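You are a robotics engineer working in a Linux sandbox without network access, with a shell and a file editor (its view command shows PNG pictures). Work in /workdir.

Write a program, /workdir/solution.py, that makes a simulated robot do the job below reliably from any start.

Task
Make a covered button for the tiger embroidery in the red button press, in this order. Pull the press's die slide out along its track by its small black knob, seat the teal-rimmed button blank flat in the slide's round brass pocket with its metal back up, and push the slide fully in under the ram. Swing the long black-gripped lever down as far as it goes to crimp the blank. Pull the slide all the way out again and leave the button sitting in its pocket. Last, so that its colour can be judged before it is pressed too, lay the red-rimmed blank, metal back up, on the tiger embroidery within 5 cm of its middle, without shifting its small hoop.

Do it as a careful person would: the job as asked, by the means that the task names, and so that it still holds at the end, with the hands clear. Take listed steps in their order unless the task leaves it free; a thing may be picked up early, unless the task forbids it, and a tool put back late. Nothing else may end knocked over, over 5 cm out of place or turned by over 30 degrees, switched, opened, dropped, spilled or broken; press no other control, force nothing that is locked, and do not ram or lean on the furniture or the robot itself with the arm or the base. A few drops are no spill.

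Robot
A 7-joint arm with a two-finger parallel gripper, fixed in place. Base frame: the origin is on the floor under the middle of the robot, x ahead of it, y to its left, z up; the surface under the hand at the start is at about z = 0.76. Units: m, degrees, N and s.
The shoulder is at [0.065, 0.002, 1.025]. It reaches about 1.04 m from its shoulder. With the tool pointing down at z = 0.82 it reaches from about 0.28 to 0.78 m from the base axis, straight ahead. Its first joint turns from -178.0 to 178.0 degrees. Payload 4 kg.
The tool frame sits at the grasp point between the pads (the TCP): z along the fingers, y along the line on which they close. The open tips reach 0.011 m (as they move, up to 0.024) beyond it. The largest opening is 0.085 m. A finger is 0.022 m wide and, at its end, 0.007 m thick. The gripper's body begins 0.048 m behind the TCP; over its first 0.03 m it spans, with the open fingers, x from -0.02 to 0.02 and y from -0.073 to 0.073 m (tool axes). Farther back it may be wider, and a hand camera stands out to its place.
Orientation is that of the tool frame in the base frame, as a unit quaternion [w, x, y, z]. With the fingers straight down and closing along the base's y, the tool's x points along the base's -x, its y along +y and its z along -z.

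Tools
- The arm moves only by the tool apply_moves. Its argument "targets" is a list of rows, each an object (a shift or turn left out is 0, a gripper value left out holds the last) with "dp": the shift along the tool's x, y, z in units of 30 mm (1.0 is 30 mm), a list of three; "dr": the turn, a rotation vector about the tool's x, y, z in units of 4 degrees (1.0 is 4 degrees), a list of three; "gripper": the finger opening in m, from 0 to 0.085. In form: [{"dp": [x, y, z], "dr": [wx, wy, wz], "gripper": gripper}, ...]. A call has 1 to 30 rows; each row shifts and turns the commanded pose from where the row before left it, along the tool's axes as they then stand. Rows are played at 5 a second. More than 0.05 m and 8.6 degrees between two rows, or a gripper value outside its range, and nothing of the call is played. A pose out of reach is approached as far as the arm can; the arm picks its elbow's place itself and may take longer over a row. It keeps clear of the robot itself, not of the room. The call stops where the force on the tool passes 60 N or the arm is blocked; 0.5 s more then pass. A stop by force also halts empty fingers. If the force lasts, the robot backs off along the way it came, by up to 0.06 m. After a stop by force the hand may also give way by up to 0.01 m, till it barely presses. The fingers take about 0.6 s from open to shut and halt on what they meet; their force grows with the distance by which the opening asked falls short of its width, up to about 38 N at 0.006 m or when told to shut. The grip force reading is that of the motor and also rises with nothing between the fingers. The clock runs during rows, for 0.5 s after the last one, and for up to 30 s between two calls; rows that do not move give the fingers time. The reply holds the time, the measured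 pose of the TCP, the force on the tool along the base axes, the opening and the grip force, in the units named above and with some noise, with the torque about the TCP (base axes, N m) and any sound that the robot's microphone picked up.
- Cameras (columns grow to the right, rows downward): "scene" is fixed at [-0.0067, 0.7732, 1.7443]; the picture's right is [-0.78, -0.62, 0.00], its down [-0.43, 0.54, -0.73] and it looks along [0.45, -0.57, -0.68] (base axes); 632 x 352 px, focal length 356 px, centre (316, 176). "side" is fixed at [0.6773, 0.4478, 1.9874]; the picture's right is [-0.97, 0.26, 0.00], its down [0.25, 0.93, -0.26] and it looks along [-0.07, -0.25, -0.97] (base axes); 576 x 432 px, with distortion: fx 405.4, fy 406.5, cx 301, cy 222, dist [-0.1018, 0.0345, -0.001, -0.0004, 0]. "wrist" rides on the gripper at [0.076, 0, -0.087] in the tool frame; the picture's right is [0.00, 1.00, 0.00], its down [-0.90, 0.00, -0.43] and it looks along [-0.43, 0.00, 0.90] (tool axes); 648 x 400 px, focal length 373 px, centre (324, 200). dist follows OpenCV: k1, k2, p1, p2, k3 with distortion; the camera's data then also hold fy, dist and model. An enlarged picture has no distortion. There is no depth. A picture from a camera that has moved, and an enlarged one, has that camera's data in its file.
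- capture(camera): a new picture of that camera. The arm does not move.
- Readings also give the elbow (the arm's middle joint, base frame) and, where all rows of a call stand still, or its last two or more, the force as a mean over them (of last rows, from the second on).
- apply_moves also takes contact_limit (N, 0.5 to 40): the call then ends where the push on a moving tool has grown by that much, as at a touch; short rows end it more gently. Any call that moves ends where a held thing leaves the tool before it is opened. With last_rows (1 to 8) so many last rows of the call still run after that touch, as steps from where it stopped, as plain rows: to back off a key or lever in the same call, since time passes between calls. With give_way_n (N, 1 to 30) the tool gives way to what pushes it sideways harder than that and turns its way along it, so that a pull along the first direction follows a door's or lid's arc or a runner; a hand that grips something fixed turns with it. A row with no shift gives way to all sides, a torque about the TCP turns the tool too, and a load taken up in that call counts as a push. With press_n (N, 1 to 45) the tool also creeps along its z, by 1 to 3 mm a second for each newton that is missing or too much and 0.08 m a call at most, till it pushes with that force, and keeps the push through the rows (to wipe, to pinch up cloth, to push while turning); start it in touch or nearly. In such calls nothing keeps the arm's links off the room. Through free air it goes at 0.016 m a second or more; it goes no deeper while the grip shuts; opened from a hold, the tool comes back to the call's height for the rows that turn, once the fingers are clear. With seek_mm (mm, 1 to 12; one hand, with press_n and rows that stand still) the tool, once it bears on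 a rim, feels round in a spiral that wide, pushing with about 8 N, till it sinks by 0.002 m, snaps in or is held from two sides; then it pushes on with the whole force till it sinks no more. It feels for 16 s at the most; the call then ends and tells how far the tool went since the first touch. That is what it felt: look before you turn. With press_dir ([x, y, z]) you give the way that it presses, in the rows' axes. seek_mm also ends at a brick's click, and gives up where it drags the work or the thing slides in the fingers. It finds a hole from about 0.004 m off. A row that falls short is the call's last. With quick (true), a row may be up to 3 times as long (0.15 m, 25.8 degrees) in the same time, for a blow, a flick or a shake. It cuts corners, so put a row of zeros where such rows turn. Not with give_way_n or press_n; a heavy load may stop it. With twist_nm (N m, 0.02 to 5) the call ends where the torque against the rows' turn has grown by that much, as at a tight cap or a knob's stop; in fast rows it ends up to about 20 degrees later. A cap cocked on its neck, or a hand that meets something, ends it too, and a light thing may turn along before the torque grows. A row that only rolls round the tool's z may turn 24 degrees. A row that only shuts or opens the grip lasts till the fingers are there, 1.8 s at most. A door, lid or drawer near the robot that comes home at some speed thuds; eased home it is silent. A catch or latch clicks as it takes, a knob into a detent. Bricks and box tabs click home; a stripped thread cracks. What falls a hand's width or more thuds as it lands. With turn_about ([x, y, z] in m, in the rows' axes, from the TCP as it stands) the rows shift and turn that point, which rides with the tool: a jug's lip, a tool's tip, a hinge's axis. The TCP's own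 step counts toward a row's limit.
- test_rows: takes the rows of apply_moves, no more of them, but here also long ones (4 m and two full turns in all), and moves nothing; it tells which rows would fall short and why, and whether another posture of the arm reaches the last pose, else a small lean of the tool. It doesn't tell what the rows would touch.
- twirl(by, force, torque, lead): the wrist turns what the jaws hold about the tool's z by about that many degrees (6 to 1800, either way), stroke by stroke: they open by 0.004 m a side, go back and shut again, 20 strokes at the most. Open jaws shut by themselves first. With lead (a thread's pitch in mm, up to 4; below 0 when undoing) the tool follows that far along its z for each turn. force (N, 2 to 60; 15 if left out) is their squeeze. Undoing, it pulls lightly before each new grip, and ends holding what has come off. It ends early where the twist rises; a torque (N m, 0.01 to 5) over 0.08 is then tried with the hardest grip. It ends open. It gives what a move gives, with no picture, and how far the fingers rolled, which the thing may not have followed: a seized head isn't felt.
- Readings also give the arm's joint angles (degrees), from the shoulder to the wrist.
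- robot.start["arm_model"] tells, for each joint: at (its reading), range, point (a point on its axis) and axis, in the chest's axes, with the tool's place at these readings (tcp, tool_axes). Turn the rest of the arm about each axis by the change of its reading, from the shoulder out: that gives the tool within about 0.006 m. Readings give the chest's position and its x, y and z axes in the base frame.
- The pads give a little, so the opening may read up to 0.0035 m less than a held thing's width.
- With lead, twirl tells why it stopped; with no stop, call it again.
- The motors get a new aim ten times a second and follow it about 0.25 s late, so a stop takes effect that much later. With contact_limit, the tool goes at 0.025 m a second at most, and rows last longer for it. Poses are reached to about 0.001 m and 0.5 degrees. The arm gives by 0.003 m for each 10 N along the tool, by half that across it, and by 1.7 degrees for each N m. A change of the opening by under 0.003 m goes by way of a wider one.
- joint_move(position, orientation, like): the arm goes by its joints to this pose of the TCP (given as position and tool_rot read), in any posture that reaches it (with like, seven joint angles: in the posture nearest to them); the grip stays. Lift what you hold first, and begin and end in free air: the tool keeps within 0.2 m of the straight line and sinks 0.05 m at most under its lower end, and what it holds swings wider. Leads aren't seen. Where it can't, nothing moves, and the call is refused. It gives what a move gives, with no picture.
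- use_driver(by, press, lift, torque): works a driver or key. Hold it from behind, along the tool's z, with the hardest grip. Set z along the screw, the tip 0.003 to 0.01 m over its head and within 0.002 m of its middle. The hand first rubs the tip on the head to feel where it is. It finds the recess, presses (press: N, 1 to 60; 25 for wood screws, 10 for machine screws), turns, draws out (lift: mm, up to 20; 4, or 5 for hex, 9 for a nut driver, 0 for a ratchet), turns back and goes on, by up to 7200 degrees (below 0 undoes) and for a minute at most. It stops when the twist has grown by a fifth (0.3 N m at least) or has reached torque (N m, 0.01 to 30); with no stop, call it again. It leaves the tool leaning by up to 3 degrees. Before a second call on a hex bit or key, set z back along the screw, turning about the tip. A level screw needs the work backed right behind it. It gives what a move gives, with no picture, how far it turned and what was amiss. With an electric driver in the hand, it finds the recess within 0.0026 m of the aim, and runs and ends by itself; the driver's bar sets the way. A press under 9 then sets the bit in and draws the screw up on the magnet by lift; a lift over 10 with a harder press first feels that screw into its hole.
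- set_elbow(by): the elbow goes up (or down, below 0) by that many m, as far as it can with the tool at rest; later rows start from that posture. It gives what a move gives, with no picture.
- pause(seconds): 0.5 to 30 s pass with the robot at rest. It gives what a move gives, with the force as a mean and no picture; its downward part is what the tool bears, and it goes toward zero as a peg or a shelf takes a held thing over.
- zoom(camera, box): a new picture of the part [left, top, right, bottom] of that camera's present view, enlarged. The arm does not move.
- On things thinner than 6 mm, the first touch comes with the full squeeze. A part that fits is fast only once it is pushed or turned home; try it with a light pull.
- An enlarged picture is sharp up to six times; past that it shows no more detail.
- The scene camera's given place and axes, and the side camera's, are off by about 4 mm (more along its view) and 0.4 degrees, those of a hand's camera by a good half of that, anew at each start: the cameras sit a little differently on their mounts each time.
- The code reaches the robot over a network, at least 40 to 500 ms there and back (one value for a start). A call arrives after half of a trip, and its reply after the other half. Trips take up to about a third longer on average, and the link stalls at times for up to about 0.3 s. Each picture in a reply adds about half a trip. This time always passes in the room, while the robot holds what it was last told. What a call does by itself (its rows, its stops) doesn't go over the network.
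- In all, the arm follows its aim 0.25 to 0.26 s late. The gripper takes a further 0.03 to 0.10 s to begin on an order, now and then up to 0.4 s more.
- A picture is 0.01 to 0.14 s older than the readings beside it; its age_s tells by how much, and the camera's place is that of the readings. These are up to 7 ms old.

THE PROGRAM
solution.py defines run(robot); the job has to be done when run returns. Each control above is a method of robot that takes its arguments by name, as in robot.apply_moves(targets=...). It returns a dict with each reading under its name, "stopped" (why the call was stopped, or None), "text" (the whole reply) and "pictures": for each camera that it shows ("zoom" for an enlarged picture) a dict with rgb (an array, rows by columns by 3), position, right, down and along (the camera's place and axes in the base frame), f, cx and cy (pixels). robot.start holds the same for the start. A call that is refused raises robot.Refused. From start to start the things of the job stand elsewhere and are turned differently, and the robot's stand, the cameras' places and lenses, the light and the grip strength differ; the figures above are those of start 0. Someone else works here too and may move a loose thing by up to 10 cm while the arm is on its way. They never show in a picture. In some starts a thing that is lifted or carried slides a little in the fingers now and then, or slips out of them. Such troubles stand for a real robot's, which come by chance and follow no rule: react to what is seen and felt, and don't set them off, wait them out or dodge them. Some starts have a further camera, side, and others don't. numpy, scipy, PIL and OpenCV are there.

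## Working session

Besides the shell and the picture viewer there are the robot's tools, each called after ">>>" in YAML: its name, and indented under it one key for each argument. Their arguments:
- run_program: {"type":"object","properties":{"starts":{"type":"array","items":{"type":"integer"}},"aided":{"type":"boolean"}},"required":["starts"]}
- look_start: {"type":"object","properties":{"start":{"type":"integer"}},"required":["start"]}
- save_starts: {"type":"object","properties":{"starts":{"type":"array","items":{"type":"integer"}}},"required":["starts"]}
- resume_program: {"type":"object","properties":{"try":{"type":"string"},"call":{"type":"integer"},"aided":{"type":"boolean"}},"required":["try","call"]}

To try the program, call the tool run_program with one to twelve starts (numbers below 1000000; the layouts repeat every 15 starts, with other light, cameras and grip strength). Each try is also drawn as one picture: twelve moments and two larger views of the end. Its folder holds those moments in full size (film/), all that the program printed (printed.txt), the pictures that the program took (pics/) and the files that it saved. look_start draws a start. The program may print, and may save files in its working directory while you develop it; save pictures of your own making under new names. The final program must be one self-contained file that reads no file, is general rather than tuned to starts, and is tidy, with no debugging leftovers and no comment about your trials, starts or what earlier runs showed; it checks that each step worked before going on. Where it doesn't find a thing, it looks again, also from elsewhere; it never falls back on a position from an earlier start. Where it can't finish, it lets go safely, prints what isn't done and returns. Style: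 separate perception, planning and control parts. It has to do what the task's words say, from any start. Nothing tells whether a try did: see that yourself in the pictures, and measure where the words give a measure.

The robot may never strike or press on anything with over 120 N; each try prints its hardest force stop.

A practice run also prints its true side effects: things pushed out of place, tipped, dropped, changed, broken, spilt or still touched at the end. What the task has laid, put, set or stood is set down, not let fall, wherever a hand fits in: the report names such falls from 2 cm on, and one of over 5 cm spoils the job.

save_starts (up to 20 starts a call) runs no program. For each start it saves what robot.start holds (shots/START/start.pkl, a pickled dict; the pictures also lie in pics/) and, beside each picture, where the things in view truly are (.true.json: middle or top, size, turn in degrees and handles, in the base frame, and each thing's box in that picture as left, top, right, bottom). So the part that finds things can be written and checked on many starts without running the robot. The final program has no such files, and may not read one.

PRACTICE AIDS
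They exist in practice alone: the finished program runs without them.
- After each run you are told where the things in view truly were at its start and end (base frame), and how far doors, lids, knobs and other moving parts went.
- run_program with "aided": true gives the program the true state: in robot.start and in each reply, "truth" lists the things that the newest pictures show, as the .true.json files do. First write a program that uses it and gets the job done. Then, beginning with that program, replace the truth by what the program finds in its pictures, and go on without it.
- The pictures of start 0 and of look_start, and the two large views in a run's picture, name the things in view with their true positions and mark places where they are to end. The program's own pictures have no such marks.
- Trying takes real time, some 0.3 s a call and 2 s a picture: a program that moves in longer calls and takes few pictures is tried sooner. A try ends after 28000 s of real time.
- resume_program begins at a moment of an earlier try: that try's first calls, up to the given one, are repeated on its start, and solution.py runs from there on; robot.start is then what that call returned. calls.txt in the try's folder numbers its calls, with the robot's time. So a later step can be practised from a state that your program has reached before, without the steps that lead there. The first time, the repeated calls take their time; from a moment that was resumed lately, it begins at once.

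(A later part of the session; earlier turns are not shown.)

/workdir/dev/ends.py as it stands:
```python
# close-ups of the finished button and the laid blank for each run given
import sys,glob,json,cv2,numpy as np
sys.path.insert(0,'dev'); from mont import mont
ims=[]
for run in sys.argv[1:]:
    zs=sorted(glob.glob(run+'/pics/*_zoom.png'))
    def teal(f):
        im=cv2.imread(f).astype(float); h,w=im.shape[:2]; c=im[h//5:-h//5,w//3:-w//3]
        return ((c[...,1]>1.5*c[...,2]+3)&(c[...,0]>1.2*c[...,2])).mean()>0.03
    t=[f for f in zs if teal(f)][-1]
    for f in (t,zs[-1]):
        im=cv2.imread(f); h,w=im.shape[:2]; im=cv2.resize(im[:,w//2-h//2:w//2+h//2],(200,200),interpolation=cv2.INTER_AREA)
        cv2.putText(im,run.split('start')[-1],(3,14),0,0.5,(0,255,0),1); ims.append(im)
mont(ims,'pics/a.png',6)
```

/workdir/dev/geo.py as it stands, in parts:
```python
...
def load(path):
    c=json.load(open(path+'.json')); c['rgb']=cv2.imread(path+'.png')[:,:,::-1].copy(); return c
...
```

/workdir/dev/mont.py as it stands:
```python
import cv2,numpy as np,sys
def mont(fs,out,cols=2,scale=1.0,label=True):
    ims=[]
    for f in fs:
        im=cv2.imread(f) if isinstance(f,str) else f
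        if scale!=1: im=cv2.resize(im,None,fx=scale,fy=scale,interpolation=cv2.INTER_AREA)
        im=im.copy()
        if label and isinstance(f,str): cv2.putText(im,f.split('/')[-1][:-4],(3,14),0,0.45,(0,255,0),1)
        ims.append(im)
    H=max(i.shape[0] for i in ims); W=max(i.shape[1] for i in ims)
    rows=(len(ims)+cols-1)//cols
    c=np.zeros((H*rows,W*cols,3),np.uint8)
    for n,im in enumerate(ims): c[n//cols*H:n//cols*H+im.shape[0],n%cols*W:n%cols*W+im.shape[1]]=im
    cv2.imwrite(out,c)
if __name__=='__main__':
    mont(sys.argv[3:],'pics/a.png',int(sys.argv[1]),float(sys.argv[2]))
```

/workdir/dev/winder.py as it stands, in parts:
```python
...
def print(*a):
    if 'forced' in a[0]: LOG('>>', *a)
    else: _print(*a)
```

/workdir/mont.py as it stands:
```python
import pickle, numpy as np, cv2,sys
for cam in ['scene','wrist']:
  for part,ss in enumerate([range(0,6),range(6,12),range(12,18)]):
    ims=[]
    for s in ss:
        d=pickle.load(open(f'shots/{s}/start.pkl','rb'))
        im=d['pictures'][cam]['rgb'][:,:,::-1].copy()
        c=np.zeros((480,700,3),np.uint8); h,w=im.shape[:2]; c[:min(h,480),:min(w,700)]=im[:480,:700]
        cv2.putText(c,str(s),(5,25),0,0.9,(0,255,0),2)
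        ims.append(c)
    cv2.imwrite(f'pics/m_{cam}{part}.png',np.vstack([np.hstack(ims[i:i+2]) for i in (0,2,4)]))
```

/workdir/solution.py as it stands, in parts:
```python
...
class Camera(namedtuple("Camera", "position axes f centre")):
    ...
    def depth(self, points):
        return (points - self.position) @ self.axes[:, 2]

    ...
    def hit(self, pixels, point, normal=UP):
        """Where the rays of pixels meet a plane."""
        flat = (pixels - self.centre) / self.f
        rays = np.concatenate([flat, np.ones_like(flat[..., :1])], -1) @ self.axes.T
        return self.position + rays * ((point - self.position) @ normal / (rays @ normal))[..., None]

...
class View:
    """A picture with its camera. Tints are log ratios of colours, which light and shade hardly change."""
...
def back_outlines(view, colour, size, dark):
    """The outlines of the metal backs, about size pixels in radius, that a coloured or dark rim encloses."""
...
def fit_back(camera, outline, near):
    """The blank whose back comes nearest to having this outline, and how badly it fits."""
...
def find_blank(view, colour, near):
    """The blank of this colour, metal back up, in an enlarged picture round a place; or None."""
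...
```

View /workdir/pics/a.png

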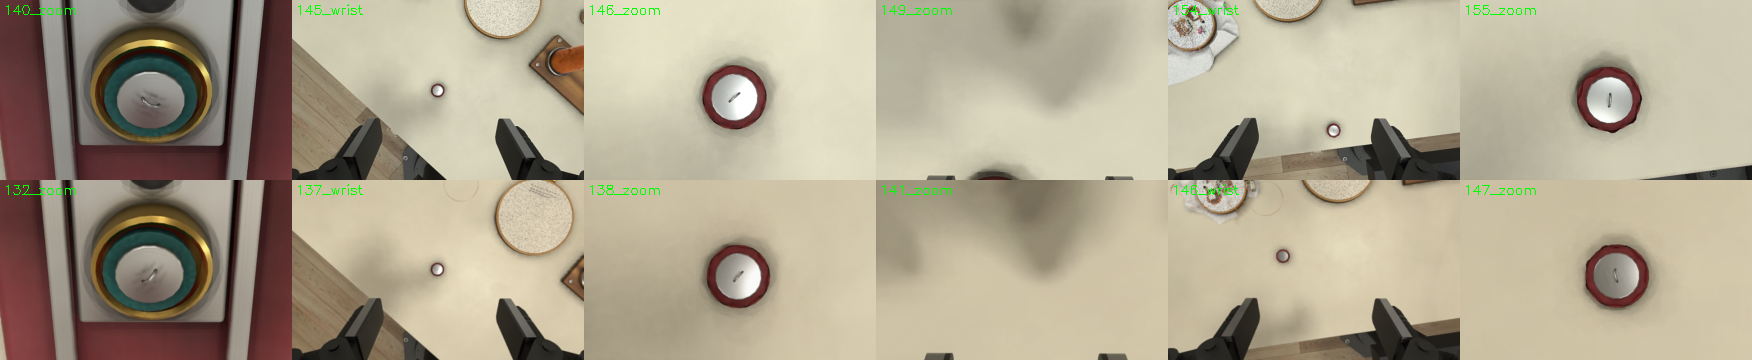

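>>> run_program:
  starts: [212,213,214,3016,3017,3018,3019,51020,51021,51022,777008,777009]

```text
start 212: the program ran to its end; ended at 334 s after 191 calls; force stops 0; side effects: none; picture: runs/042_start212/film.png
truly, at the start (base frame, m): die slide middle [0.849, 0.01, 0.78], slid to 0.0 (shut 0.0, open 0.08); button blank middle [0.338, 0.043, 0.767], turned -32.0 degrees; press die top [0.86, 0.01, 0.784], turned -90.0 degrees; press lever middle [0.887, -0.024, 0.984], turned to -0.0 degrees (shut 0.0, open 90.0); button blank middle [0.342, 0.348, 0.767], turned 7.0 degrees; tiger embroidery hoop middle [0.563, 0.591, 0.767], turned 91.0 degrees; winder crank middle [0.534, -0.03, 0.823], turned to 0.0 degrees (shut 0.0, open 360.0); winder chuck middle [0.565, 0.07, 0.806], turned to 0.0 degrees (shut 0.0, open 360.0)
truly, at the end (base frame, m): die slide middle [0.769, 0.01, 0.78], slid to 0.08 (shut 0.0, open 0.08); button blank middle [0.78, 0.01, 0.793], turned -8.0 degrees; press die top [0.78, 0.01, 0.784], turned -90.0 degrees; press lever middle [0.887, -0.024, 0.984], turned to -0.0 degrees (shut 0.0, open 90.0); button blank middle [0.575, 0.605, 0.779], turned -166.0 degrees; tiger embroidery hoop middle [0.563, 0.591, 0.767], turned 91.0 degrees; parked thread middle [0.582, 0.545, 0.773]; parked thread middle [0.568, 0.546, 0.772]; parked thread middle [0.585, 0.547, 0.773]; parked thread middle [0.588, 0.556, 0.773]; parked thread middle [0.521, 0.581, 0.773]; parked thread middle [0.52, 0.581, 0.772]; hoop thumb screw middle [0.506, 0.566, 0.769], turned to -0.0 degrees (shut -360.0, open 360.0); linen cloth middle [0.591, 0.559, 0.764]; parked thread middle [0.531, 0.611, 0.772]; parked thread middle [0.623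, 0.576, 0.771]
truly, parts that move: die slide slides from 0 (shut) to 80 (open) mm: 0 at the start, 0 to 80 on the way, 80 at the end; press lever turns from 0 (shut) to 90 (open) degrees: -0 at the start, -0 to 84.5 on the way, -0 at the end; winder crank turns from 0 (shut) to 360 (open) degrees: 0 at the start, 0 to 0.5 on the way, 0.5 at the end; winder chuck turns from 0 (shut) to 360 (open) degrees: 0 at the start, 0 to 1.9 on the way, 1.9 at the end; press ram slides from -1 (shut) to 31 (open) mm: 0 at the start, 0 to 28.2 on the way, 0 at the end; practice hoop screw turns from -360 (shut) to 0 (open) degrees: 0 at the start, 0 to 0 on the way, 0 at the end; hoop thumb screw turns from -360 (shut) to 360 (open) degrees: -0 at the start, -0 to -0 on the way, -0 at the end
Done: find the press.
Done: pull the slide out.
Setback (seat the teal blank in the pocket): the arm was stopped (stopped in row 28: the held thing left the tool; the commanded pose is now the measured one).
Setback (seat the teal blank in the pocket): the arm was stopped (stopped in row 6: the held thing left the tool; the commanded pose is now the measured one).
Done: seat the teal blank in the pocket.
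Done: push the slide in.
Done: crimp the blank.
Done: pull the slide out again.
Done: lay the red blank on the embroidery.

start 213: the program ran to its end; ended at 274 s after 159 calls; force stops 0; side effects: none; picture: runs/042_start213/film.png
truly, at the start (base frame, m): die slide middle [0.466, -0.735, 0.78], slid to 0.0 (shut 0.0, open 0.08); button blank middle [0.14, -0.305, 0.767], turned 88.0 degrees; press die top [0.474, -0.742, 0.784], turned -135.0 degrees; press lever middle [0.469, -0.785, 0.984], turned to -0.0 degrees (shut 0.0, open 90.0); button blank middle [0.322, -0.309, 0.767], turned -68.0 degrees; tiger embroidery hoop middle [0.687, 0.019, 0.767], turned 12.0 degrees; practice hoop middle [0.524, -0.31, 0.765], turned -115.0 degrees; floss cone middle [0.385, -0.414, 0.824], turned -135.0 degrees
truly, at the end (base frame, m): die slide middle [0.41, -0.678, 0.78], slid to 0.08 (shut 0.0, open 0.08); button blank middle [0.417, -0.686, 0.793], turned 0.0 degrees; press die top [0.417, -0.686, 0.784], turned -135.0 degrees; press lever middle [0.469, -0.785, 0.984], turned to -0.0 degrees (shut 0.0, open 90.0); button blank middle [0.707, 0.011, 0.779], turned 131.0 degrees; tiger embroidery hoop middle [0.687, 0.019, 0.767], turned 12.0 degrees; parked thread middle [0.645, -0.009, 0.773]; parked thread middle [0.658, -0.013, 0.773]; parked thread middle [0.648, -0.01, 0.772]; parked thread middle [0.644, 0.004, 0.772]; parked thread middle [0.684, -0.043, 0.771]; linen cloth middle [0.661, -0.015, 0.764]; parked thread middle [0.672, 0.059, 0.772]; parked thread middle [0.672, 0.059, 0.771]; parked thread middle [0.701, 0.053, 0.772]; hoop thumb screw middle [0.652, 0.069, 0.769], turned to -0.0 degrees (shut -360.0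, open 360.0)
truly, parts that move: die slide slides from 0 (shut) to 80 (open) mm: 0 at the start, 0 to 80 on the way, 80 at the end; press lever turns from 0 (shut) to 90 (open) degrees: -0 at the start, -0 to 84.6 on the way, -0 at the end; press ram slides from -1 (shut) to 31 (open) mm: 0 at the start, 0 to 28.2 on the way, 0 at the end; winder chuck turns from 0 (shut) to 360 (open) degrees: 0 at the start, 0 to 0 on the way, 0 at the end; winder crank turns from 0 (shut) to 360 (open) degrees: 0 at the start, 0 to 0 on the way, 0 at the end; bobbin box lid turns from 0 (shut) to 100 (open) degrees: -0 at the start, -0 to -0 on the way, -0 at the end; practice hoop screw turns from -360 (shut) to 0 (open) degrees: -0 at the start, -0 to -0 on the way, -0 at the end; hoop thumb screw turns from -360 (shut) to 360 (open) degrees: -0 at the start, -0 to -0 on the way, -0 at the end
Done: find the press.
Done: pull the slide out.
Setback (seat the teal blank in the pocket): the arm was stopped (stopped in row 19: the held thing left the tool; the commanded pose is now the measured one).
Done: seat the teal blank in the pocket.
Done: push the slide in.
Done: crimp the blank.
Done: pull the slide out again.
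Done: lay the red blank on the embroidery.

start 214: the program ran to its end; ended at 291 s after 155 calls; force stops 0; side effects: none; picture: runs/042_start214/film.png
truly, at the start (base frame, m): die slide middle [0.799, -0.14, 0.78], slid to 0.0 (shut 0.0, open 0.08); button blank middle [0.314, -0.012, 0.767], turned 82.0 degrees; press die top [0.81, -0.14, 0.784], turned -90.0 degrees; press lever middle [0.837, -0.174, 0.984], turned to -0.0 degrees (shut 0.0, open 90.0); button blank middle [0.368, 0.261, 0.767], turned -75.0 degrees; tiger embroidery hoop middle [0.537, 0.439, 0.767], turned 5.0 degrees; practice hoop middle [0.54, 0.202, 0.765], turned -70.0 degrees; floss cone middle [0.515, 0.03, 0.824], turned -90.0 degrees; linen cloth middle [0.507, 0.409, 0.764]; practice hoop screw middle [0.617, 0.223, 0.765], turned to 0.0 degrees (shut -360.0, open 0.0)
truly, at the end (base frame, m): die slide middle [0.719, -0.14, 0.78], slid to 0.08 (shut 0.0, open 0.08); button blank middle [0.729, -0.14, 0.793], turned -138.0 degrees; press die top [0.73, -0.14, 0.784], turned -90.0 degrees; press lever middle [0.837, -0.174, 0.984], turned to -0.0 degrees (shut 0.0, open 90.0); button blank middle [0.553, 0.427, 0.779], turned 124.0 degrees; tiger embroidery hoop middle [0.537, 0.439, 0.767], turned 5.0 degrees; parked thread middle [0.506, 0.417, 0.776]; parked thread middle [0.505, 0.411, 0.773]; parked thread middle [0.526, 0.379, 0.771]; parked thread middle [0.49, 0.424, 0.774]; parked thread middle [0.495, 0.415, 0.772]; parked thread middle [0.493, 0.431, 0.772]; linen cloth middle [0.507, 0.409, 0.764]; parked thread middle [0.588, 0.407, 0.772]; parked thread middle [0.591, 0.409, 0.772]; parked thread middle [0.591, 0.411, 0.772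]
truly, parts that move: die slide slides from 0 (shut) to 80 (open) mm: 0 at the start, 0 to 80 on the way, 80 at the end; press lever turns from 0 (shut) to 90 (open) degrees: -0 at the start, -0 to 84.5 on the way, -0 at the end; practice hoop screw turns from -360 (shut) to 0 (open) degrees: 0 at the start, 0 to 0 on the way, 0 at the end; press ram slides from -1 (shut) to 31 (open) mm: 0 at the start, 0 to 28.1 on the way, -0 at the end; winder chuck turns from 0 (shut) to 360 (open) degrees: 0 at the start, 0 to 0 on the way, 0 at the end; winder crank turns from 0 (shut) to 360 (open) degrees: 0 at the start, 0 to 0 on the way, 0 at the end; bobbin box lid turns from 0 (shut) to 100 (open) degrees: -0 at the start, -0 to -0 on the way, -0 at the end
Done: find the press.
Done: pull the slide out.
Setback (seat the teal blank in the pocket): the teal blank is no longer where it was.
Setback (seat the teal blank in the pocket): the teal blank is no longer where it was.
Done: seat the teal blank in the pocket.
Done: push the slide in.
Done: crimp the blank.
Done: pull the slide out again.
Done: lay the red blank on the embroidery.

start 3016: the program ran to its end; ended at 251 s after 148 calls; force stops 0; side effects: none; picture: runs/042_start3016/film.png
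truly, at the start (base frame, m): die slide middle [0.799, -0.19, 0.78], slid to 0.0 (shut 0.0, open 0.08); button blank middle [0.354, -0.164, 0.767], turned -90.0 degrees; press die top [0.81, -0.19, 0.784], turned -90.0 degrees; press lever middle [0.837, -0.224, 0.984], turned to -0.0 degrees (shut 0.0, open 90.0); button blank middle [0.394, 0.126, 0.767], turned -161.0 degrees; tiger embroidery hoop middle [0.614, 0.551, 0.767], turned -90.0 degrees
truly, at the end (base frame, m): die slide middle [0.719, -0.19, 0.78], slid to 0.08 (shut 0.0, open 0.08); button blank middle [0.729, -0.191, 0.793], turned -132.0 degrees; press die top [0.73, -0.19, 0.784], turned -90.0 degrees; press lever middle [0.837, -0.224, 0.984], turned to -0.0 degrees (shut 0.0, open 90.0); button blank middle [0.603, 0.533, 0.779], turned 78.0 degrees; tiger embroidery hoop middle [0.614, 0.551, 0.767], turned -90.0 degrees; parked thread middle [0.579, 0.5, 0.772]; parked thread middle [0.577, 0.503, 0.772]; parked thread middle [0.581, 0.5, 0.772]; parked thread middle [0.644, 0.517, 0.77]; parked thread middle [0.645, 0.531, 0.772]; parked thread middle [0.594, 0.584, 0.776]; parked thread middle [0.656, 0.509, 0.769]; parked thread middle [0.554, 0.568, 0.771]; parked thread middle [0.589, 0.587, 0.773]; parked thread middle [0.657, 0.558, 0.772]
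truly, parts that move: die slide slides from 0 (shut) to 80 (open) mm: 0 at the start, 0 to 80 on the way, 80 at the end; press lever turns from 0 (shut) to 90 (open) degrees: -0 at the start, -0 to 84.6 on the way, -0 at the end; press ram slides from -1 (shut) to 31 (open) mm: 0 at the start, 0 to 28.2 on the way, 0 at the end; winder chuck turns from 0 (shut) to 360 (open) degrees: 0 at the start, 0 to 0 on the way, 0 at the end; winder crank turns from 0 (shut) to 360 (open) degrees: 0 at the start, 0 to 0 on the way, 0 at the end
Done: find the press.
Done: pull the slide out.
Done: seat the teal blank in the pocket.
Done: push the slide in.
Done: crimp the blank.
Done: pull the slide out again.
Done: lay the red blank on the embroidery.

start 3017: the program ran to its end; ended at 230 s after 142 calls; force stops 0; side effects: none; picture: runs/042_start3017/film.png
truly, at the start (base frame, m): die slide middle [0.849, 0.01, 0.78], slid to 0.0 (shut 0.0, open 0.08); button blank middle [0.338, 0.043, 0.767], turned -32.0 degrees; press die top [0.86, 0.01, 0.784], turned -90.0 degrees; press lever middle [0.887, -0.024, 0.984], turned to -0.0 degrees (shut 0.0, open 90.0); button blank middle [0.342, 0.348, 0.767], turned 7.0 degrees; tiger embroidery hoop middle [0.563, 0.591, 0.767], turned 91.0 degrees; floss cone middle [0.565, 0.18, 0.824], turned -90.0 degrees; winder chuck middle [0.565, 0.07, 0.806], turned to 0.0 degrees (shut 0.0, open 360.0); winder crank middle [0.534, -0.03, 0.823], turned to 0.0 degrees (shut 0.0, open 360.0)
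truly, at the end (base frame, m): die slide middle [0.769, 0.01, 0.78], slid to 0.08 (shut 0.0, open 0.08); button blank middle [0.78, 0.009, 0.793], turned 177.0 degrees; press die top [0.78, 0.01, 0.784], turned -90.0 degrees; press lever middle [0.887, -0.024, 0.984], turned to -0.0 degrees (shut 0.0, open 90.0); button blank middle [0.581, 0.607, 0.779], turned -134.0 degrees; tiger embroidery hoop middle [0.563, 0.591, 0.767], turned 91.0 degrees; parked thread middle [0.584, 0.558, 0.776]; parked thread middle [0.568, 0.546, 0.772]; parked thread middle [0.582, 0.545, 0.773]; parked thread middle [0.585, 0.547, 0.773]; parked thread middle [0.588, 0.556, 0.773]; parked thread middle [0.521, 0.581, 0.773]; parked thread middle [0.52, 0.581, 0.772]; hoop thumb screw middle [0.506, 0.566, 0.769], turned to -0.0 degrees (shut -360.0, open 360.0); linen cloth middle [0.591, 0.559, 0.764]; parked thread middle [0.531, 0.611, 0.772]
truly, parts that move: die slide slides from 0 (shut) to 80 (open) mm: 0 at the start, 0 to 80 on the way, 80 at the end; press lever turns from 0 (shut) to 90 (open) degrees: -0 at the start, -0 to 84.5 on the way, -0 at the end; winder chuck turns from 0 (shut) to 360 (open) degrees: 0 at the start, 0 to 0 on the way, 0 at the end; winder crank turns from 0 (shut) to 360 (open) degrees: 0 at the start, 0 to 0 on the way, 0 at the end; press ram slides from -1 (shut) to 31 (open) mm: 0 at the start, 0 to 28.2 on the way, 0 at the end; bobbin box lid turns from 0 (shut) to 100 (open) degrees: -0 at the start, -0 to -0 on the way, -0 at the end; hoop thumb screw turns from -360 (shut) to 360 (open) degrees: -0 at the start, -0 to -0 on the way, -0 at the end
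Done: find the press.
Done: pull the slide out.
Done: seat the teal blank in the pocket.
Done: push the slide in.
Done: crimp the blank.
Done: pull the slide out again.
Done: lay the red blank on the embroidery.

start 3018: the program ran to its end; ended at 453 s after 216 calls; force stops 0; side effects: none; picture: runs/042_start3018/film.png
truly, at the start (base frame, m): die slide middle [0.466, -0.735, 0.78], slid to 0.0 (shut 0.0, open 0.08); button blank middle [0.14, -0.305, 0.767], turned 88.0 degrees; press die top [0.474, -0.742, 0.784], turned -135.0 degrees; press lever middle [0.469, -0.785, 0.984], turned to -0.0 degrees (shut 0.0, open 90.0); button blank middle [0.322, -0.309, 0.767], turned -68.0 degrees; tiger embroidery hoop middle [0.687, 0.019, 0.767], turned 12.0 degrees; winder crank middle [0.215, -0.54, 0.823], turned to 0.0 degrees (shut 0.0, open 360.0); winder chuck middle [0.308, -0.491, 0.806], turned to 0.0 degrees (shut 0.0, open 360.0); floss cone middle [0.385, -0.414, 0.824], turned -135.0 degrees
truly, at the end (base frame, m): die slide middle [0.41, -0.678, 0.78], slid to 0.08 (shut 0.0, open 0.08); button blank middle [0.417, -0.685, 0.793], turned 19.0 degrees; press die top [0.417, -0.686, 0.784], turned -135.0 degrees; press lever middle [0.469, -0.785, 0.984], turned to -0.0 degrees (shut 0.0, open 90.0); button blank middle [0.707, 0.009, 0.779], turned -162.0 degrees; tiger embroidery hoop middle [0.687, 0.019, 0.767], turned 12.0 degrees; parked thread middle [0.645, -0.009, 0.773]; parked thread middle [0.658, -0.013, 0.773]; parked thread middle [0.648, -0.01, 0.772]; parked thread middle [0.644, 0.004, 0.772]; parked thread middle [0.684, -0.043, 0.771]; linen cloth middle [0.661, -0.015, 0.764]; parked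 thread middle [0.672, 0.059, 0.772]; parked thread middle [0.672, 0.059, 0.771]; parked thread middle [0.701, 0.053, 0.772]; hoop thumb screw middle [0.652, 0.069, 0.769], turned to -0.0 degrees (shut -360.0, open 360.0)
truly, parts that move: die slide slides from 0 (shut) to 80 (open) mm: 0 at the start, 0 to 80 on the way, 80 at the end; press lever turns from 0 (shut) to 90 (open) degrees: -0 at the start, -0 to 84.6 on the way, -0 at the end; winder crank turns from 0 (shut) to 360 (open) degrees: 0 at the start, 0 to 0 on the way, 0 at the end; winder chuck turns from 0 (shut) to 360 (open) degrees: 0 at the start, 0 to 0 on the way, 0 at the end; press ram slides from -1 (shut) to 31 (open) mm: 0 at the start, 0 to 28.2 on the way, 0 at the end; practice hoop screw turns from -360 (shut) to 0 (open) degrees: 0 at the start, 0 to 0 on the way, 0 at the end; hoop thumb screw turns from -360 (shut) to 360 (open) degrees: -0 at the start, -0 to -0 on the way, -0 at the end
Done: find the press.
Done: pull the slide out.
Setback (seat the teal blank in the pocket): the arm was stopped (stopped in row 2: the held thing left the tool; the commanded pose is now the measured one).
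Done: seat the teal blank in the pocket.
Done: push the slide in.
Done: crimp the blank.
Done: pull the slide out again.
Setback (lay the red blank on the embroidery): the arm was stopped (stopped in row 7: the held thing left the tool; the commanded pose is now the measured one).
Done: lay the red blank on the embroidery.

start 3019: the program ran to its end; ended at 260 s after 150 calls; force stops 0; side effects: none; picture: runs/042_start3019/film.png
truly, at the start (base frame, m): die slide middle [0.799, -0.14, 0.78], slid to 0.0 (shut 0.0, open 0.08); button blank middle [0.314, -0.012, 0.767], turned 82.0 degrees; press die top [0.81, -0.14, 0.784], turned -90.0 degrees; press lever middle [0.837, -0.174, 0.984], turned to -0.0 degrees (shut 0.0, open 90.0); button blank middle [0.368, 0.261, 0.767], turned -75.0 degrees; tiger embroidery hoop middle [0.538, 0.439, 0.767], turned 5.0 degrees
truly, at the end (base frame, m): die slide middle [0.719, -0.14, 0.78], slid to 0.08 (shut 0.0, open 0.08); button blank middle [0.73, -0.139, 0.793], turned -46.0 degrees; press die top [0.73, -0.14, 0.784], turned -90.0 degrees; press lever middle [0.837, -0.174, 0.984], turned to -0.0 degrees (shut 0.0, open 90.0); button blank middle [0.556, 0.425, 0.779], turned 129.0 degrees; tiger embroidery hoop middle [0.538, 0.439, 0.767], turned 5.0 degrees; parked thread middle [0.506, 0.416, 0.776]; parked thread middle [0.505, 0.411, 0.773]; parked thread middle [0.49, 0.423, 0.774]; parked thread middle [0.495, 0.415, 0.772]; parked thread middle [0.493, 0.431, 0.772]; linen cloth middle [0.507, 0.409, 0.764]; parked thread middle [0.588, 0.407, 0.772]; parked thread middle [0.591, 0.409, 0.772]; parked thread middle [0.591, 0.411, 0.772]; parked thread middle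 [0.557, 0.472, 0.772]
truly, parts that move: die slide slides from 0 (shut) to 80 (open) mm: 0 at the start, 0 to 80 on the way, 80 at the end; press lever turns from 0 (shut) to 90 (open) degrees: -0 at the start, -0 to 84.6 on the way, -0 at the end; hoop thumb screw turns from -360 (shut) to 360 (open) degrees: -0 at the start, -0 to -0 on the way, -0 at the end; practice hoop screw turns from -360 (shut) to 0 (open) degrees: 0 at the start, 0 to 0 on the way, 0 at the end; press ram slides from -1 (shut) to 31 (open) mm: 0 at the start, 0 to 28.2 on the way, 0 at the end; winder chuck turns from 0 (shut) to 360 (open) degrees: 0 at the start, 0 to 0 on the way, 0 at the end; winder crank turns from 0 (shut) to 360 (open) degrees: 0 at the start, 0 to 0 on the way, 0 at the end; bobbin box lid turns from 0 (shut) to 100 (open) degrees: -0 at the start, -0 to -0 on the way, -0 at the end
Done: find the press.
Done: pull the slide out.
Done: seat the teal blank in the pocket.
Done: push the slide in.
Done: crimp the blank.
Done: pull the slide out again.
Done: lay the red blank on the embroidery.

start 51020: the program ran to its end; ended at 260 s after 151 calls; force stops 0; side effects: none; picture: runs/042_start51020/film.png
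truly, at the start (base frame, m): die slide middle [0.849, 0.01, 0.78], slid to 0.0 (shut 0.0, open 0.08); button blank middle [0.507, 0.059, 0.767], turned 66.0 degrees; press die top [0.86, 0.01, 0.784], turned -90.0 degrees; press lever middle [0.887, -0.024, 0.984], turned to -0.0 degrees (shut 0.0, open 90.0); button blank middle [0.357, 0.324, 0.767], turned -7.0 degrees; tiger embroidery hoop middle [0.528, 0.566, 0.767], turned -16.0 degrees
truly, at the end (base frame, m): die slide middle [0.769, 0.01, 0.78], slid to 0.08 (shut 0.0, open 0.08); button blank middle [0.782, 0.01, 0.793], turned 63.0 degrees; press die top [0.78, 0.01, 0.784], turned -90.0 degrees; press lever middle [0.887, -0.024, 0.984], turned to -0.0 degrees (shut 0.0, open 90.0); button blank middle [0.543, 0.552, 0.779], turned -94.0 degrees; tiger embroidery hoop middle [0.528, 0.566, 0.767], turned -16.0 degrees; parked thread middle [0.49, 0.556, 0.776]; parked thread middle [0.495, 0.513, 0.771]; parked thread middle [0.487, 0.552, 0.773]; parked thread middle [0.564, 0.518, 0.772]; parked thread middle [0.567, 0.519, 0.772]; parked thread middle [0.568, 0.52, 0.772]; parked thread middle [0.479, 0.558, 0.773]; parked thread middle [0.478, 0.561, 0.773]; parked thread middle [0.483, 0.575, 0.772]; linen cloth middle [0.489, 0.548, 0.764]
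truly, parts that move: die slide slides from 0 (shut) to 80 (open) mm: 0 at the start, 0 to 80 on the way, 80 at the end; press lever turns from 0 (shut) to 90 (open) degrees: -0 at the start, -0 to 84.6 on the way, -0 at the end; winder crank turns from 0 (shut) to 360 (open) degrees: 0 at the start, 0 to 0 on the way, 0 at the end; winder chuck turns from 0 (shut) to 360 (open) degrees: 0 at the start, 0 to 0 on the way, 0 at the end; press ram slides from -1 (shut) to 31 (open) mm: 0 at the start, 0 to 28.2 on the way, 0 at the end; hoop thumb screw turns from -360 (shut) to 360 (open) degrees: -0 at the start, -0 to -0 on the way, -0 at the end
Done: find the press.
Done: pull the slide out.
Done: seat the teal blank in the pocket.
Done: push the slide in.
Done: crimp the blank.
Done: pull the slide out again.
Setback (lay the red blank on the embroidery): the red blank is no longer where it was.
Done: lay the red blank on the embroidery.

start 51021: the program ran to its end; ended at 273 s after 145 calls; force stops 0; side effects: none; picture: runs/042_start51021/film.png
truly, at the start (base frame, m): die slide middle [0.849, -0.09, 0.78], slid to 0.0 (shut 0.0, open 0.08); button blank middle [0.361, 0.039, 0.767], turned -89.0 degrees; press die top [0.86, -0.09, 0.784], turned -90.0 degrees; press lever middle [0.887, -0.124, 0.984], turned to -0.0 degrees (shut 0.0, open 90.0); button blank middle [0.372, 0.329, 0.767], turned -1.0 degrees; tiger embroidery hoop middle [0.57, 0.492, 0.767], turned 156.0 degrees; floss cone middle [0.565, 0.08, 0.824], turned -90.0 degrees
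truly, at the end (base frame, m): die slide middle [0.769, -0.09, 0.78], slid to 0.08 (shut 0.0, open 0.08); button blank middle [0.779, -0.091, 0.793], turned -179.0 degrees; press die top [0.78, -0.09, 0.784], turned -90.0 degrees; press lever middle [0.887, -0.124, 0.984], turned to -0.0 degrees (shut 0.0, open 90.0); button blank middle [0.561, 0.512, 0.779], turned -158.0 degrees; tiger embroidery hoop middle [0.57, 0.492, 0.767], turned 156.0 degrees; parked thread middle [0.559, 0.45, 0.773]; parked thread middle [0.56, 0.45, 0.773]; parked thread middle [0.538, 0.472, 0.772]; parked thread middle [0.526, 0.478, 0.77]; hoop thumb screw middle [0.569, 0.43, 0.769], turned to 0.0 degrees (shut -360.0, open 360.0); parked thread middle [0.515, 0.471, 0.769]; parked thread middle [0.608, 0.497, 0.776]; parked thread middle [0.613, 0.477, 0.772]; parked thread middle [0.612, 0.5, 0.773]; parked thread middle [0.62, 0.489, 0.773]
truly, parts that move: die slide slides from 0 (shut) to 80 (open) mm: 0 at the start, 0 to 80 on the way, 80 at the end; press lever turns from 0 (shut) to 90 (open) degrees: -0 at the start, -0 to 84.6 on the way, -0 at the end; winder chuck turns from 0 (shut) to 360 (open) degrees: 0 at the start, 0 to 0 on the way, 0 at the end; winder crank turns from 0 (shut) to 360 (open) degrees: 0 at the start, 0 to 0 on the way, 0 at the end; press ram slides from -1 (shut) to 31 (open) mm: 0 at the start, 0 to 28.2 on the way, 0 at the end; bobbin box lid turns from 0 (shut) to 100 (open) degrees: -0 at the start, -0 to -0 on the way, -0 at the end; practice hoop screw turns from -360 (shut) to 0 (open) degrees: 0 at the start, 0 to 0 on the way, 0 at the end; hoop thumb screw turns from -360 (shut) to 360 (open) degrees: 0 at the start, 0 to 0 on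 the way, 0 at the end
Done: find the press.
Done: pull the slide out.
Done: seat the teal blank in the pocket.
Done: push the slide in.
Done: crimp the blank.
Done: pull the slide out again.
Done: lay the red blank on the embroidery.

start 51022: the program ran to its end; ended at 235 s after 140 calls; force stops 0; side effects: none; picture: runs/042_start51022/film.png
truly, at the start (base frame, m): die slide middle [0.502, -0.699, 0.78], slid to 0.0 (shut 0.0, open 0.08); button blank middle [0.212, -0.226, 0.767], turned -99.0 degrees; press die top [0.509, -0.707, 0.784], turned -135.0 degrees; press lever middle [0.504, -0.75, 0.984], turned to -0.0 degrees (shut 0.0, open 90.0); button blank middle [0.421, -0.052, 0.767], turned 124.0 degrees; tiger embroidery hoop middle [0.689, -0.114, 0.767], turned 173.0 degrees; winder crank middle [0.25, -0.505, 0.823], turned to 0.0 degrees (shut 0.0, open 360.0)
truly, at the end (base frame, m): die slide middle [0.445, -0.643, 0.78], slid to 0.08 (shut 0.0, open 0.08); button blank middle [0.452, -0.65, 0.793], turned 116.0 degrees; press die top [0.453, -0.65, 0.784], turned -135.0 degrees; press lever middle [0.504, -0.75, 0.984], turned to -0.0 degrees (shut 0.0, open 90.0); button blank middle [0.669, -0.102, 0.779], turned -29.0 degrees; tiger embroidery hoop middle [0.69, -0.114, 0.767], turned 173.0 degrees; parked thread middle [0.643, -0.074, 0.772]; parked thread middle [0.643, -0.075, 0.772]; parked thread middle [0.646, -0.072, 0.772]; parked thread middle [0.651, -0.139, 0.77]; parked thread middle [0.664, -0.142, 0.772]; parked thread middle [0.642, -0.15, 0.769]; parked thread middle [0.692, -0.158, 0.772]; parked thread middle [0.694, -0.158, 0.772]; parked thread middle [0.713, -0.057, 0.771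]; parked thread middle [0.727, -0.094, 0.773]
truly, parts that move: die slide slides from 0 (shut) to 80 (open) mm: 0 at the start, 0 to 80 on the way, 80 at the end; press lever turns from 0 (shut) to 90 (open) degrees: -0 at the start, -0 to 84.5 on the way, -0 at the end; winder crank turns from 0 (shut) to 360 (open) degrees: 0 at the start, 0 to 0 on the way, 0 at the end; press ram slides from -1 (shut) to 31 (open) mm: 0 at the start, 0 to 28.2 on the way, 0 at the end; winder chuck turns from 0 (shut) to 360 (open) degrees: 0 at the start, 0 to 0 on the way, 0 at the end; hoop thumb screw turns from -360 (shut) to 360 (open) degrees: 0 at the start, 0 to 0 on the way, 0 at the end
Done: find the press.
Done: pull the slide out.
Done: seat the teal blank in the pocket.
Done: push the slide in.
Done: crimp the blank.
Done: pull the slide out again.
Done: lay the red blank on the embroidery.

start 777008: the program ran to its end; ended at 274 s after 148 calls; force stops 0; side effects: none; picture: runs/042_start777008/film.png
truly, at the start (base frame, m): die slide middle [0.799, -0.14, 0.78], slid to 0.0 (shut 0.0, open 0.08); button blank middle [0.452, -0.037, 0.767], turned -135.0 degrees; press die top [0.81, -0.14, 0.784], turned -90.0 degrees; press lever middle [0.837, -0.174, 0.984], turned to -0.0 degrees (shut 0.0, open 90.0); button blank middle [0.417, 0.065, 0.767], turned -62.0 degrees; tiger embroidery hoop middle [0.605, 0.412, 0.767], turned -79.0 degrees; practice hoop middle [0.54, 0.202, 0.765], turned -70.0 degrees; floss cone middle [0.515, 0.03, 0.824], turned -90.0 degrees
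truly, at the end (base frame, m): die slide middle [0.719, -0.14, 0.78], slid to 0.0798 (shut 0.0, open 0.08); button blank middle [0.732, -0.141, 0.793], turned -135.0 degrees; press die top [0.73, -0.14, 0.784], turned -90.0 degrees; press lever middle [0.837, -0.174, 0.984], turned to -0.0 degrees (shut 0.0, open 90.0); button blank middle [0.598, 0.389, 0.779], turned 59.0 degrees; tiger embroidery hoop middle [0.605, 0.412, 0.767], turned -79.0 degrees; parked thread middle [0.581, 0.355, 0.772]; parked thread middle [0.579, 0.357, 0.772]; parked thread middle [0.583, 0.355, 0.772]; parked thread middle [0.579, 0.44, 0.776]; parked thread middle [0.544, 0.416, 0.771]; parked thread middle [0.64, 0.397, 0.772]; parked thread middle [0.575, 0.441, 0.773]; parked thread middle [0.642, 0.383, 0.77]; parked thread middle [0.576, 0.45, 0.773]; parked thread middle [0.578, 0.454, 0.773]
truly, parts that move: die slide slides from 0 (shut) to 80 (open) mm: 0 at the start, 0 to 80 on the way, 79.8 at the end; press lever turns from 0 (shut) to 90 (open) degrees: -0 at the start, -0 to 84.6 on the way, -0 at the end; press ram slides from -1 (shut) to 31 (open) mm: 0 at the start, 0 to 28.2 on the way, 0 at the end; winder chuck turns from 0 (shut) to 360 (open) degrees: 0 at the start, 0 to 0 on the way, 0 at the end; winder crank turns from 0 (shut) to 360 (open) degrees: 0 at the start, 0 to 0 on the way, 0 at the end; bobbin box lid turns from 0 (shut) to 100 (open) degrees: -0 at the start, -0 to -0 on the way, -0 at the end; practice hoop screw turns from -360 (shut) to 0 (open) degrees: 0 at the start, 0 to 0 on the way, 0 at the end; needle tin lid turns from 0 (shut) to 120 (open) degrees: -0 at the start, -0 to -0 on the way, -0 at the end
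Done: find the press.
Done: pull the slide out.
Done: seat the teal blank in the pocket.
Done: push the slide in.
Done: crimp the blank.
Done: pull the slide out again.
Done: lay the red blank on the embroidery.

start 777009: the program ran to its end; ended at 299 s after 178 calls; force stops 0; side effects: none; picture: runs/042_start777009/film.png
truly, at the start (base frame, m): die slide middle [0.849, 0.01, 0.78], slid to 0.0 (shut 0.0, open 0.08); button blank middle [0.473, 0.033, 0.767], turned -132.0 degrees; press die top [0.86, 0.01, 0.784], turned -90.0 degrees; press lever middle [0.887, -0.024, 0.984], turned to -0.0 degrees (shut 0.0, open 90.0); button blank middle [0.421, 0.3, 0.767], turned -4.0 degrees; tiger embroidery hoop middle [0.651, 0.576, 0.767], turned -37.0 degrees; winder crank middle [0.534, -0.03, 0.823], turned to 0.0 degrees (shut 0.0, open 360.0); winder chuck middle [0.565, 0.07, 0.806], turned to 0.0 degrees (shut 0.0, open 360.0); floss cone middle [0.565, 0.18, 0.824], turned -90.0 degrees
truly, at the end (base frame, m): die slide middle [0.769, 0.01, 0.78], slid to 0.08 (shut 0.0, open 0.08); button blank middle [0.78, 0.01, 0.793], turned -125.0 degrees; press die top [0.78, 0.01, 0.784], turned -90.0 degrees; press lever middle [0.887, -0.024, 0.984], turned to -0.0 degrees (shut 0.0, open 90.0); button blank middle [0.658, 0.553, 0.779], turned -66.0 degrees; tiger embroidery hoop middle [0.651, 0.576, 0.767], turned -37.0 degrees; parked thread middle [0.668, 0.518, 0.772]; parked thread middle [0.672, 0.518, 0.772]; parked thread middle [0.602, 0.538, 0.771]; parked thread middle [0.673, 0.519, 0.772]; parked thread middle [0.613, 0.58, 0.776]; parked thread middle [0.608, 0.577, 0.773]; parked thread middle [0.603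, 0.586, 0.773]; parked thread middle [0.603, 0.589, 0.773]; linen cloth middle [0.609, 0.573, 0.764]; parked thread middle [0.612, 0.599, 0.772]
truly, parts that move: die slide slides from 0 (shut) to 80 (open) mm: 0 at the start, 0 to 80 on the way, 80 at the end; press lever turns from 0 (shut) to 90 (open) degrees: -0 at the start, -0 to 84.6 on the way, -0 at the end; winder crank turns from 0 (shut) to 360 (open) degrees: 0 at the start, 0 to 0 on the way, 0 at the end; winder chuck turns from 0 (shut) to 360 (open) degrees: 0 at the start, 0 to 0 on the way, 0 at the end; press ram slides from -1 (shut) to 31 (open) mm: 0 at the start, 0 to 28.2 on the way, 0 at the end; bobbin box lid turns from 0 (shut) to 100 (open) degrees: -0 at the start, -0 to -0 on the way, -0 at the end; hoop thumb screw turns from -360 (shut) to 360 (open) degrees: 0 at the start, 0 to 0 on the way, 0 at the end; needle tin lid turns from 0 (shut) to 120 (open) degrees: -0 at the start, -0 to -0 on the way, -0 at the end
Done: find the press.
Done: pull the slide out.
Setback (seat the teal blank in the pocket): the fingers missed the teal blank.
Done: seat the teal blank in the pocket.
Done: push the slide in.
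Done: crimp the blank.
Done: pull the slide out again.
Done: lay the red blank on the embroidery.
```

```bash
cd /workdir; python3 dev/ends.py runs/042_start*; cp pics/a.png pics/b.png; for r in 212 214 777009; do ls runs/042_start$r/pics/*.png | xargs -n1 basename | sed 's/.png//' | tr '\n' ' '; echo; done
```

```text
000_scene 000_side 000_wrist 003_wrist 006_wrist 007_zoom 010_wrist 011_zoom 014_wrist 015_zoom 019_wrist 025_wrist 027_wrist 030_wrist 046_wrist 050_wrist 051_zoom 055_zoom 065_zoom 075_wrist 076_zoom 077_zoom 100_wrist 101_zoom 103_wrist 104_zoom 108_zoom 116_zoom 121_wrist 122_zoom 124_zoom 127_zoom 133_zoom 148_wrist 190_wrist 191_zoom 195_wrist 196_zoom 199_zoom 206_zoom 211_wrist 213_zoom 215_zoom 217_zoom 222_zoom 224_wrist 
000_scene 000_side 000_wrist 003_wrist 004_zoom 007_wrist 008_zoom 012_wrist 015_wrist 017_wrist 020_wrist 033_wrist 037_wrist 038_zoom 042_zoom 047_wrist 048_zoom 052_zoom 057_wrist 058_zoom 062_zoom 073_zoom 079_wrist 080_zoom 083_zoom 085_zoom 093_zoom 112_wrist 149_wrist 150_zoom 154_wrist 155_zoom 159_zoom 169_zoom 172_wrist 174_zoom 177_zoom 179_zoom 183_zoom 185_wrist 
000_scene 000_side 000_wrist 003_wrist 005_wrist 006_zoom 009_wrist 010_zoom 015_wrist 017_wrist 023_wrist 026_wrist 042_wrist 048_wrist 049_zoom 053_zoom 072_wrist 073_zoom 075_wrist 076_zoom 081_zoom 091_zoom 096_wrist 097_zoom 099_zoom 101_zoom 109_zoom 127_wrist 170_wrist 171_zoom 175_wrist 176_zoom 179_zoom 189_zoom 192_wrist 195_zoom 197_zoom 199_zoom 206_zoom 208_wrist 
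```

View /workdir/pics/b.png

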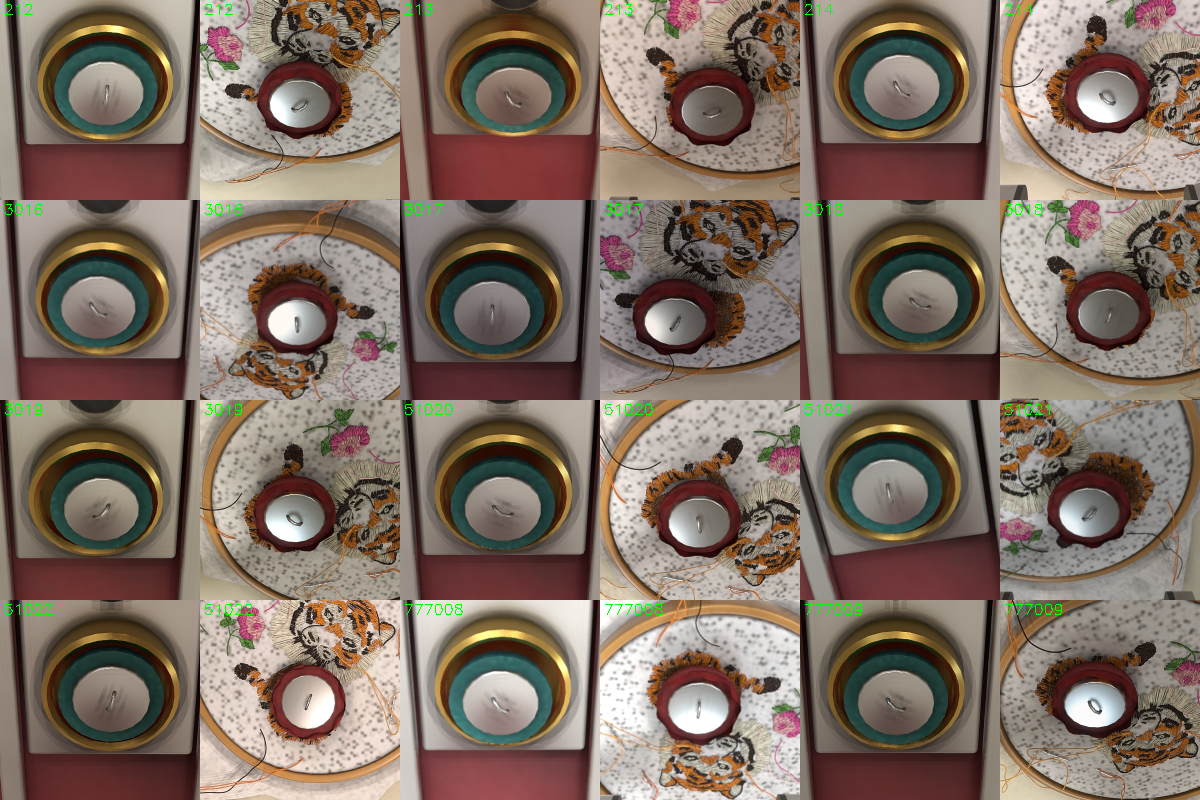

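```bash
cd /workdir; A=runs/042_start212/pics; B=runs/042_start214/pics; C=runs/042_start777009/pics; python3 dev/mont.py 5 0.55 $A/065_zoom.png $A/075_wrist.png $A/077_zoom.png $A/100_wrist.png $A/103_wrist.png $B/037_wrist.png $B/042_zoom.png $B/047_wrist.png $B/052_zoom.png $B/057_wrist.png $C/048_wrist.png $C/053_zoom.png $C/072_wrist.png $C/075_wrist.png $C/081_zoom.png
```

```text
(no output)
```

View /workdir/pics/a.png

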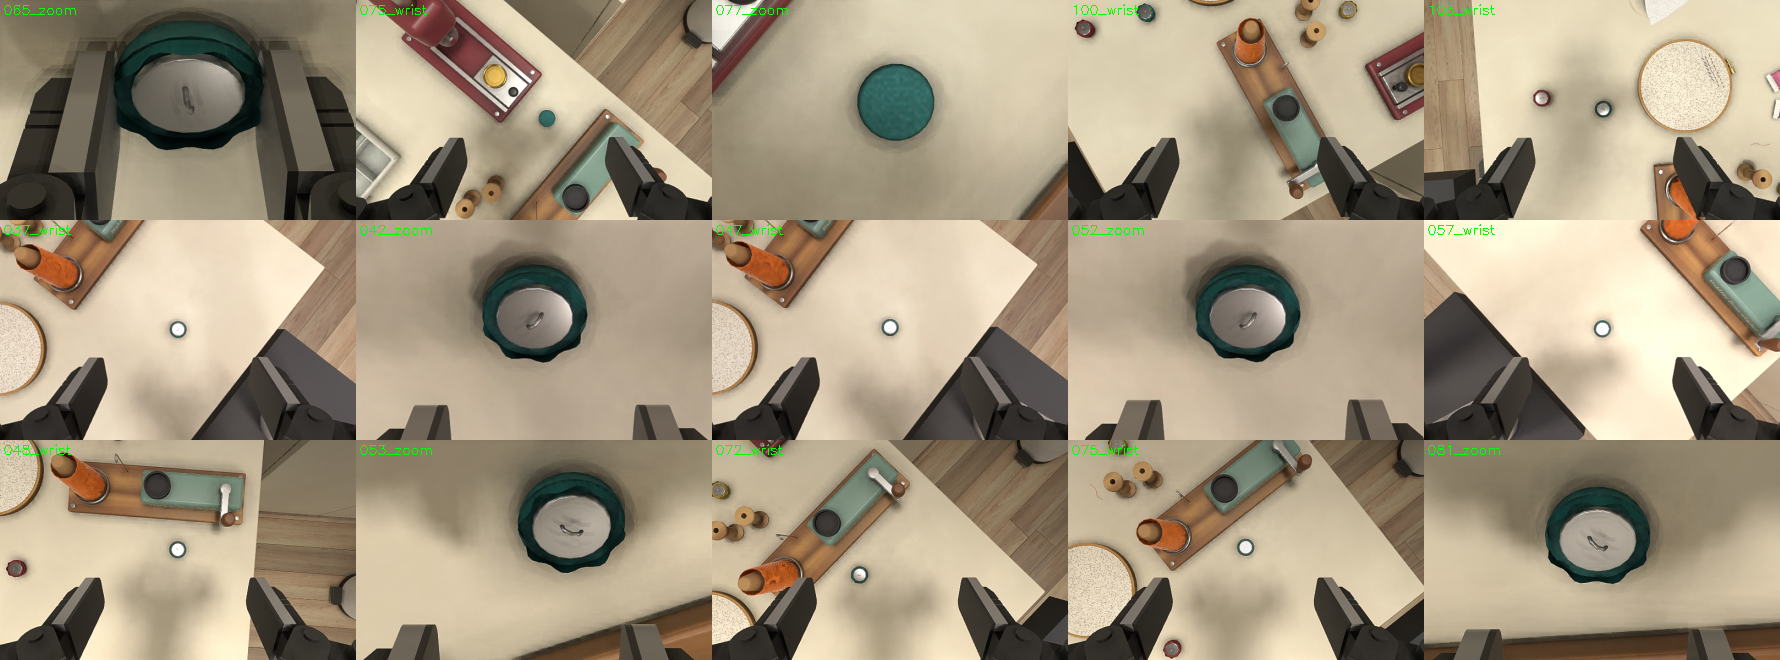

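```bash
cd /workdir; cat > dev/t31.py <<'E'
import sys,json,cv2,numpy as np
sys.path.insert(0,'/workdir'); sys.path.insert(0,'/workdir/dev')
import solution as S
from mont import mont
np.set_printoptions(suppress=True,precision=1)
def view(f):
    d=json.load(open(f[:-4]+'.json')); d['rgb']=cv2.imread(f)[...,::-1]; return S.View(d,np.zeros(6))
ims=[]
for f in sys.argv[2:]:
    v=view(f); near=v.camera.hit(v.size/2,0.769*S.UP); size=v.camera.f*S.BACK_RADIUS/v.camera.depth(near)
    print(f,near*1000,size,S.find_blank(v,sys.argv[1],near))
    im=cv2.imread(f)
    for dark in (24,50,90,140):
        for o in S.back_outlines(v,sys.argv[1],size,dark):
            b,m=S.fit_back(v.camera,o,near); print('  ',dark,b.back*1000,round(b.tilt,1),round(m,2))
            for p in o: cv2.circle(im,tuple(p.astype(int)),1,(0,0,255),-1)
    t=cv2.GaussianBlur(v.tint[sys.argv[1]],(0,0),size/30)
    ims+=[im,cv2.cvtColor(((t>0.3)*255).astype(np.uint8),cv2.COLOR_GRAY2BGR)]
mont(ims,'pics/a.png',4,0.7)
E
python3 dev/t31.py teal runs/042_start214/pics/0{38,42,52,62}_zoom.png
```

```text
runs/042_start214/pics/038_zoom.png [314.1 -11.6 769. ] 51.649700828937526 Blank(back=array([ 0.3, -0. ,  0.8]), normal=array([-0. ,  0.1,  1. ]))
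   24 [314.9 -14.5 785.9] 16.3 0.74
   50 [314.9 -14.5 785.9] 16.3 0.74
   90 [314.9 -14.5 785.8] 16.3 0.74
   140 [314.5 -14.1 768. ] 7.5 0.28
runs/042_start214/pics/042_zoom.png [313.3 -11.2 769. ] 68.59359495250601 None
   24 [315.  -13.7 767.5] 3.3 0.47
   50 [314.9 -13.6 767.5] 2.7 0.43
   90 [314.9 -13.5 767.6] 0.4 0.34
   140 [ 366.  -101.9  896.1] 0.0 0.0
runs/042_start214/pics/052_zoom.png [313.9 -11.3 769. ] 68.64178495949429 None
   24 [315.2 -14.  767.5] 3.3 0.44
   50 [315.2 -13.9 767.5] 3.1 0.45
   90 [315.2 -13.9 767.7] 0.7 0.31
   140 [ 366.7 -104.3  895.9] 0.0 0.0
runs/042_start214/pics/062_zoom.png [313.9 -10.9 769. ] 68.95571548719094 Blank(back=array([ 0.3, -0. ,  0.8]), normal=array([0., 0., 1.]))
   24 [315.  -10.8 767.1] 2.6 0.62
   50 [314.9 -10.9 767. ] 2.3 0.55
   90 [314.2 -11.3 766. ] 1.7 0.31
   140 [313.9 -11.4 765.7] 1.1 0.27
```

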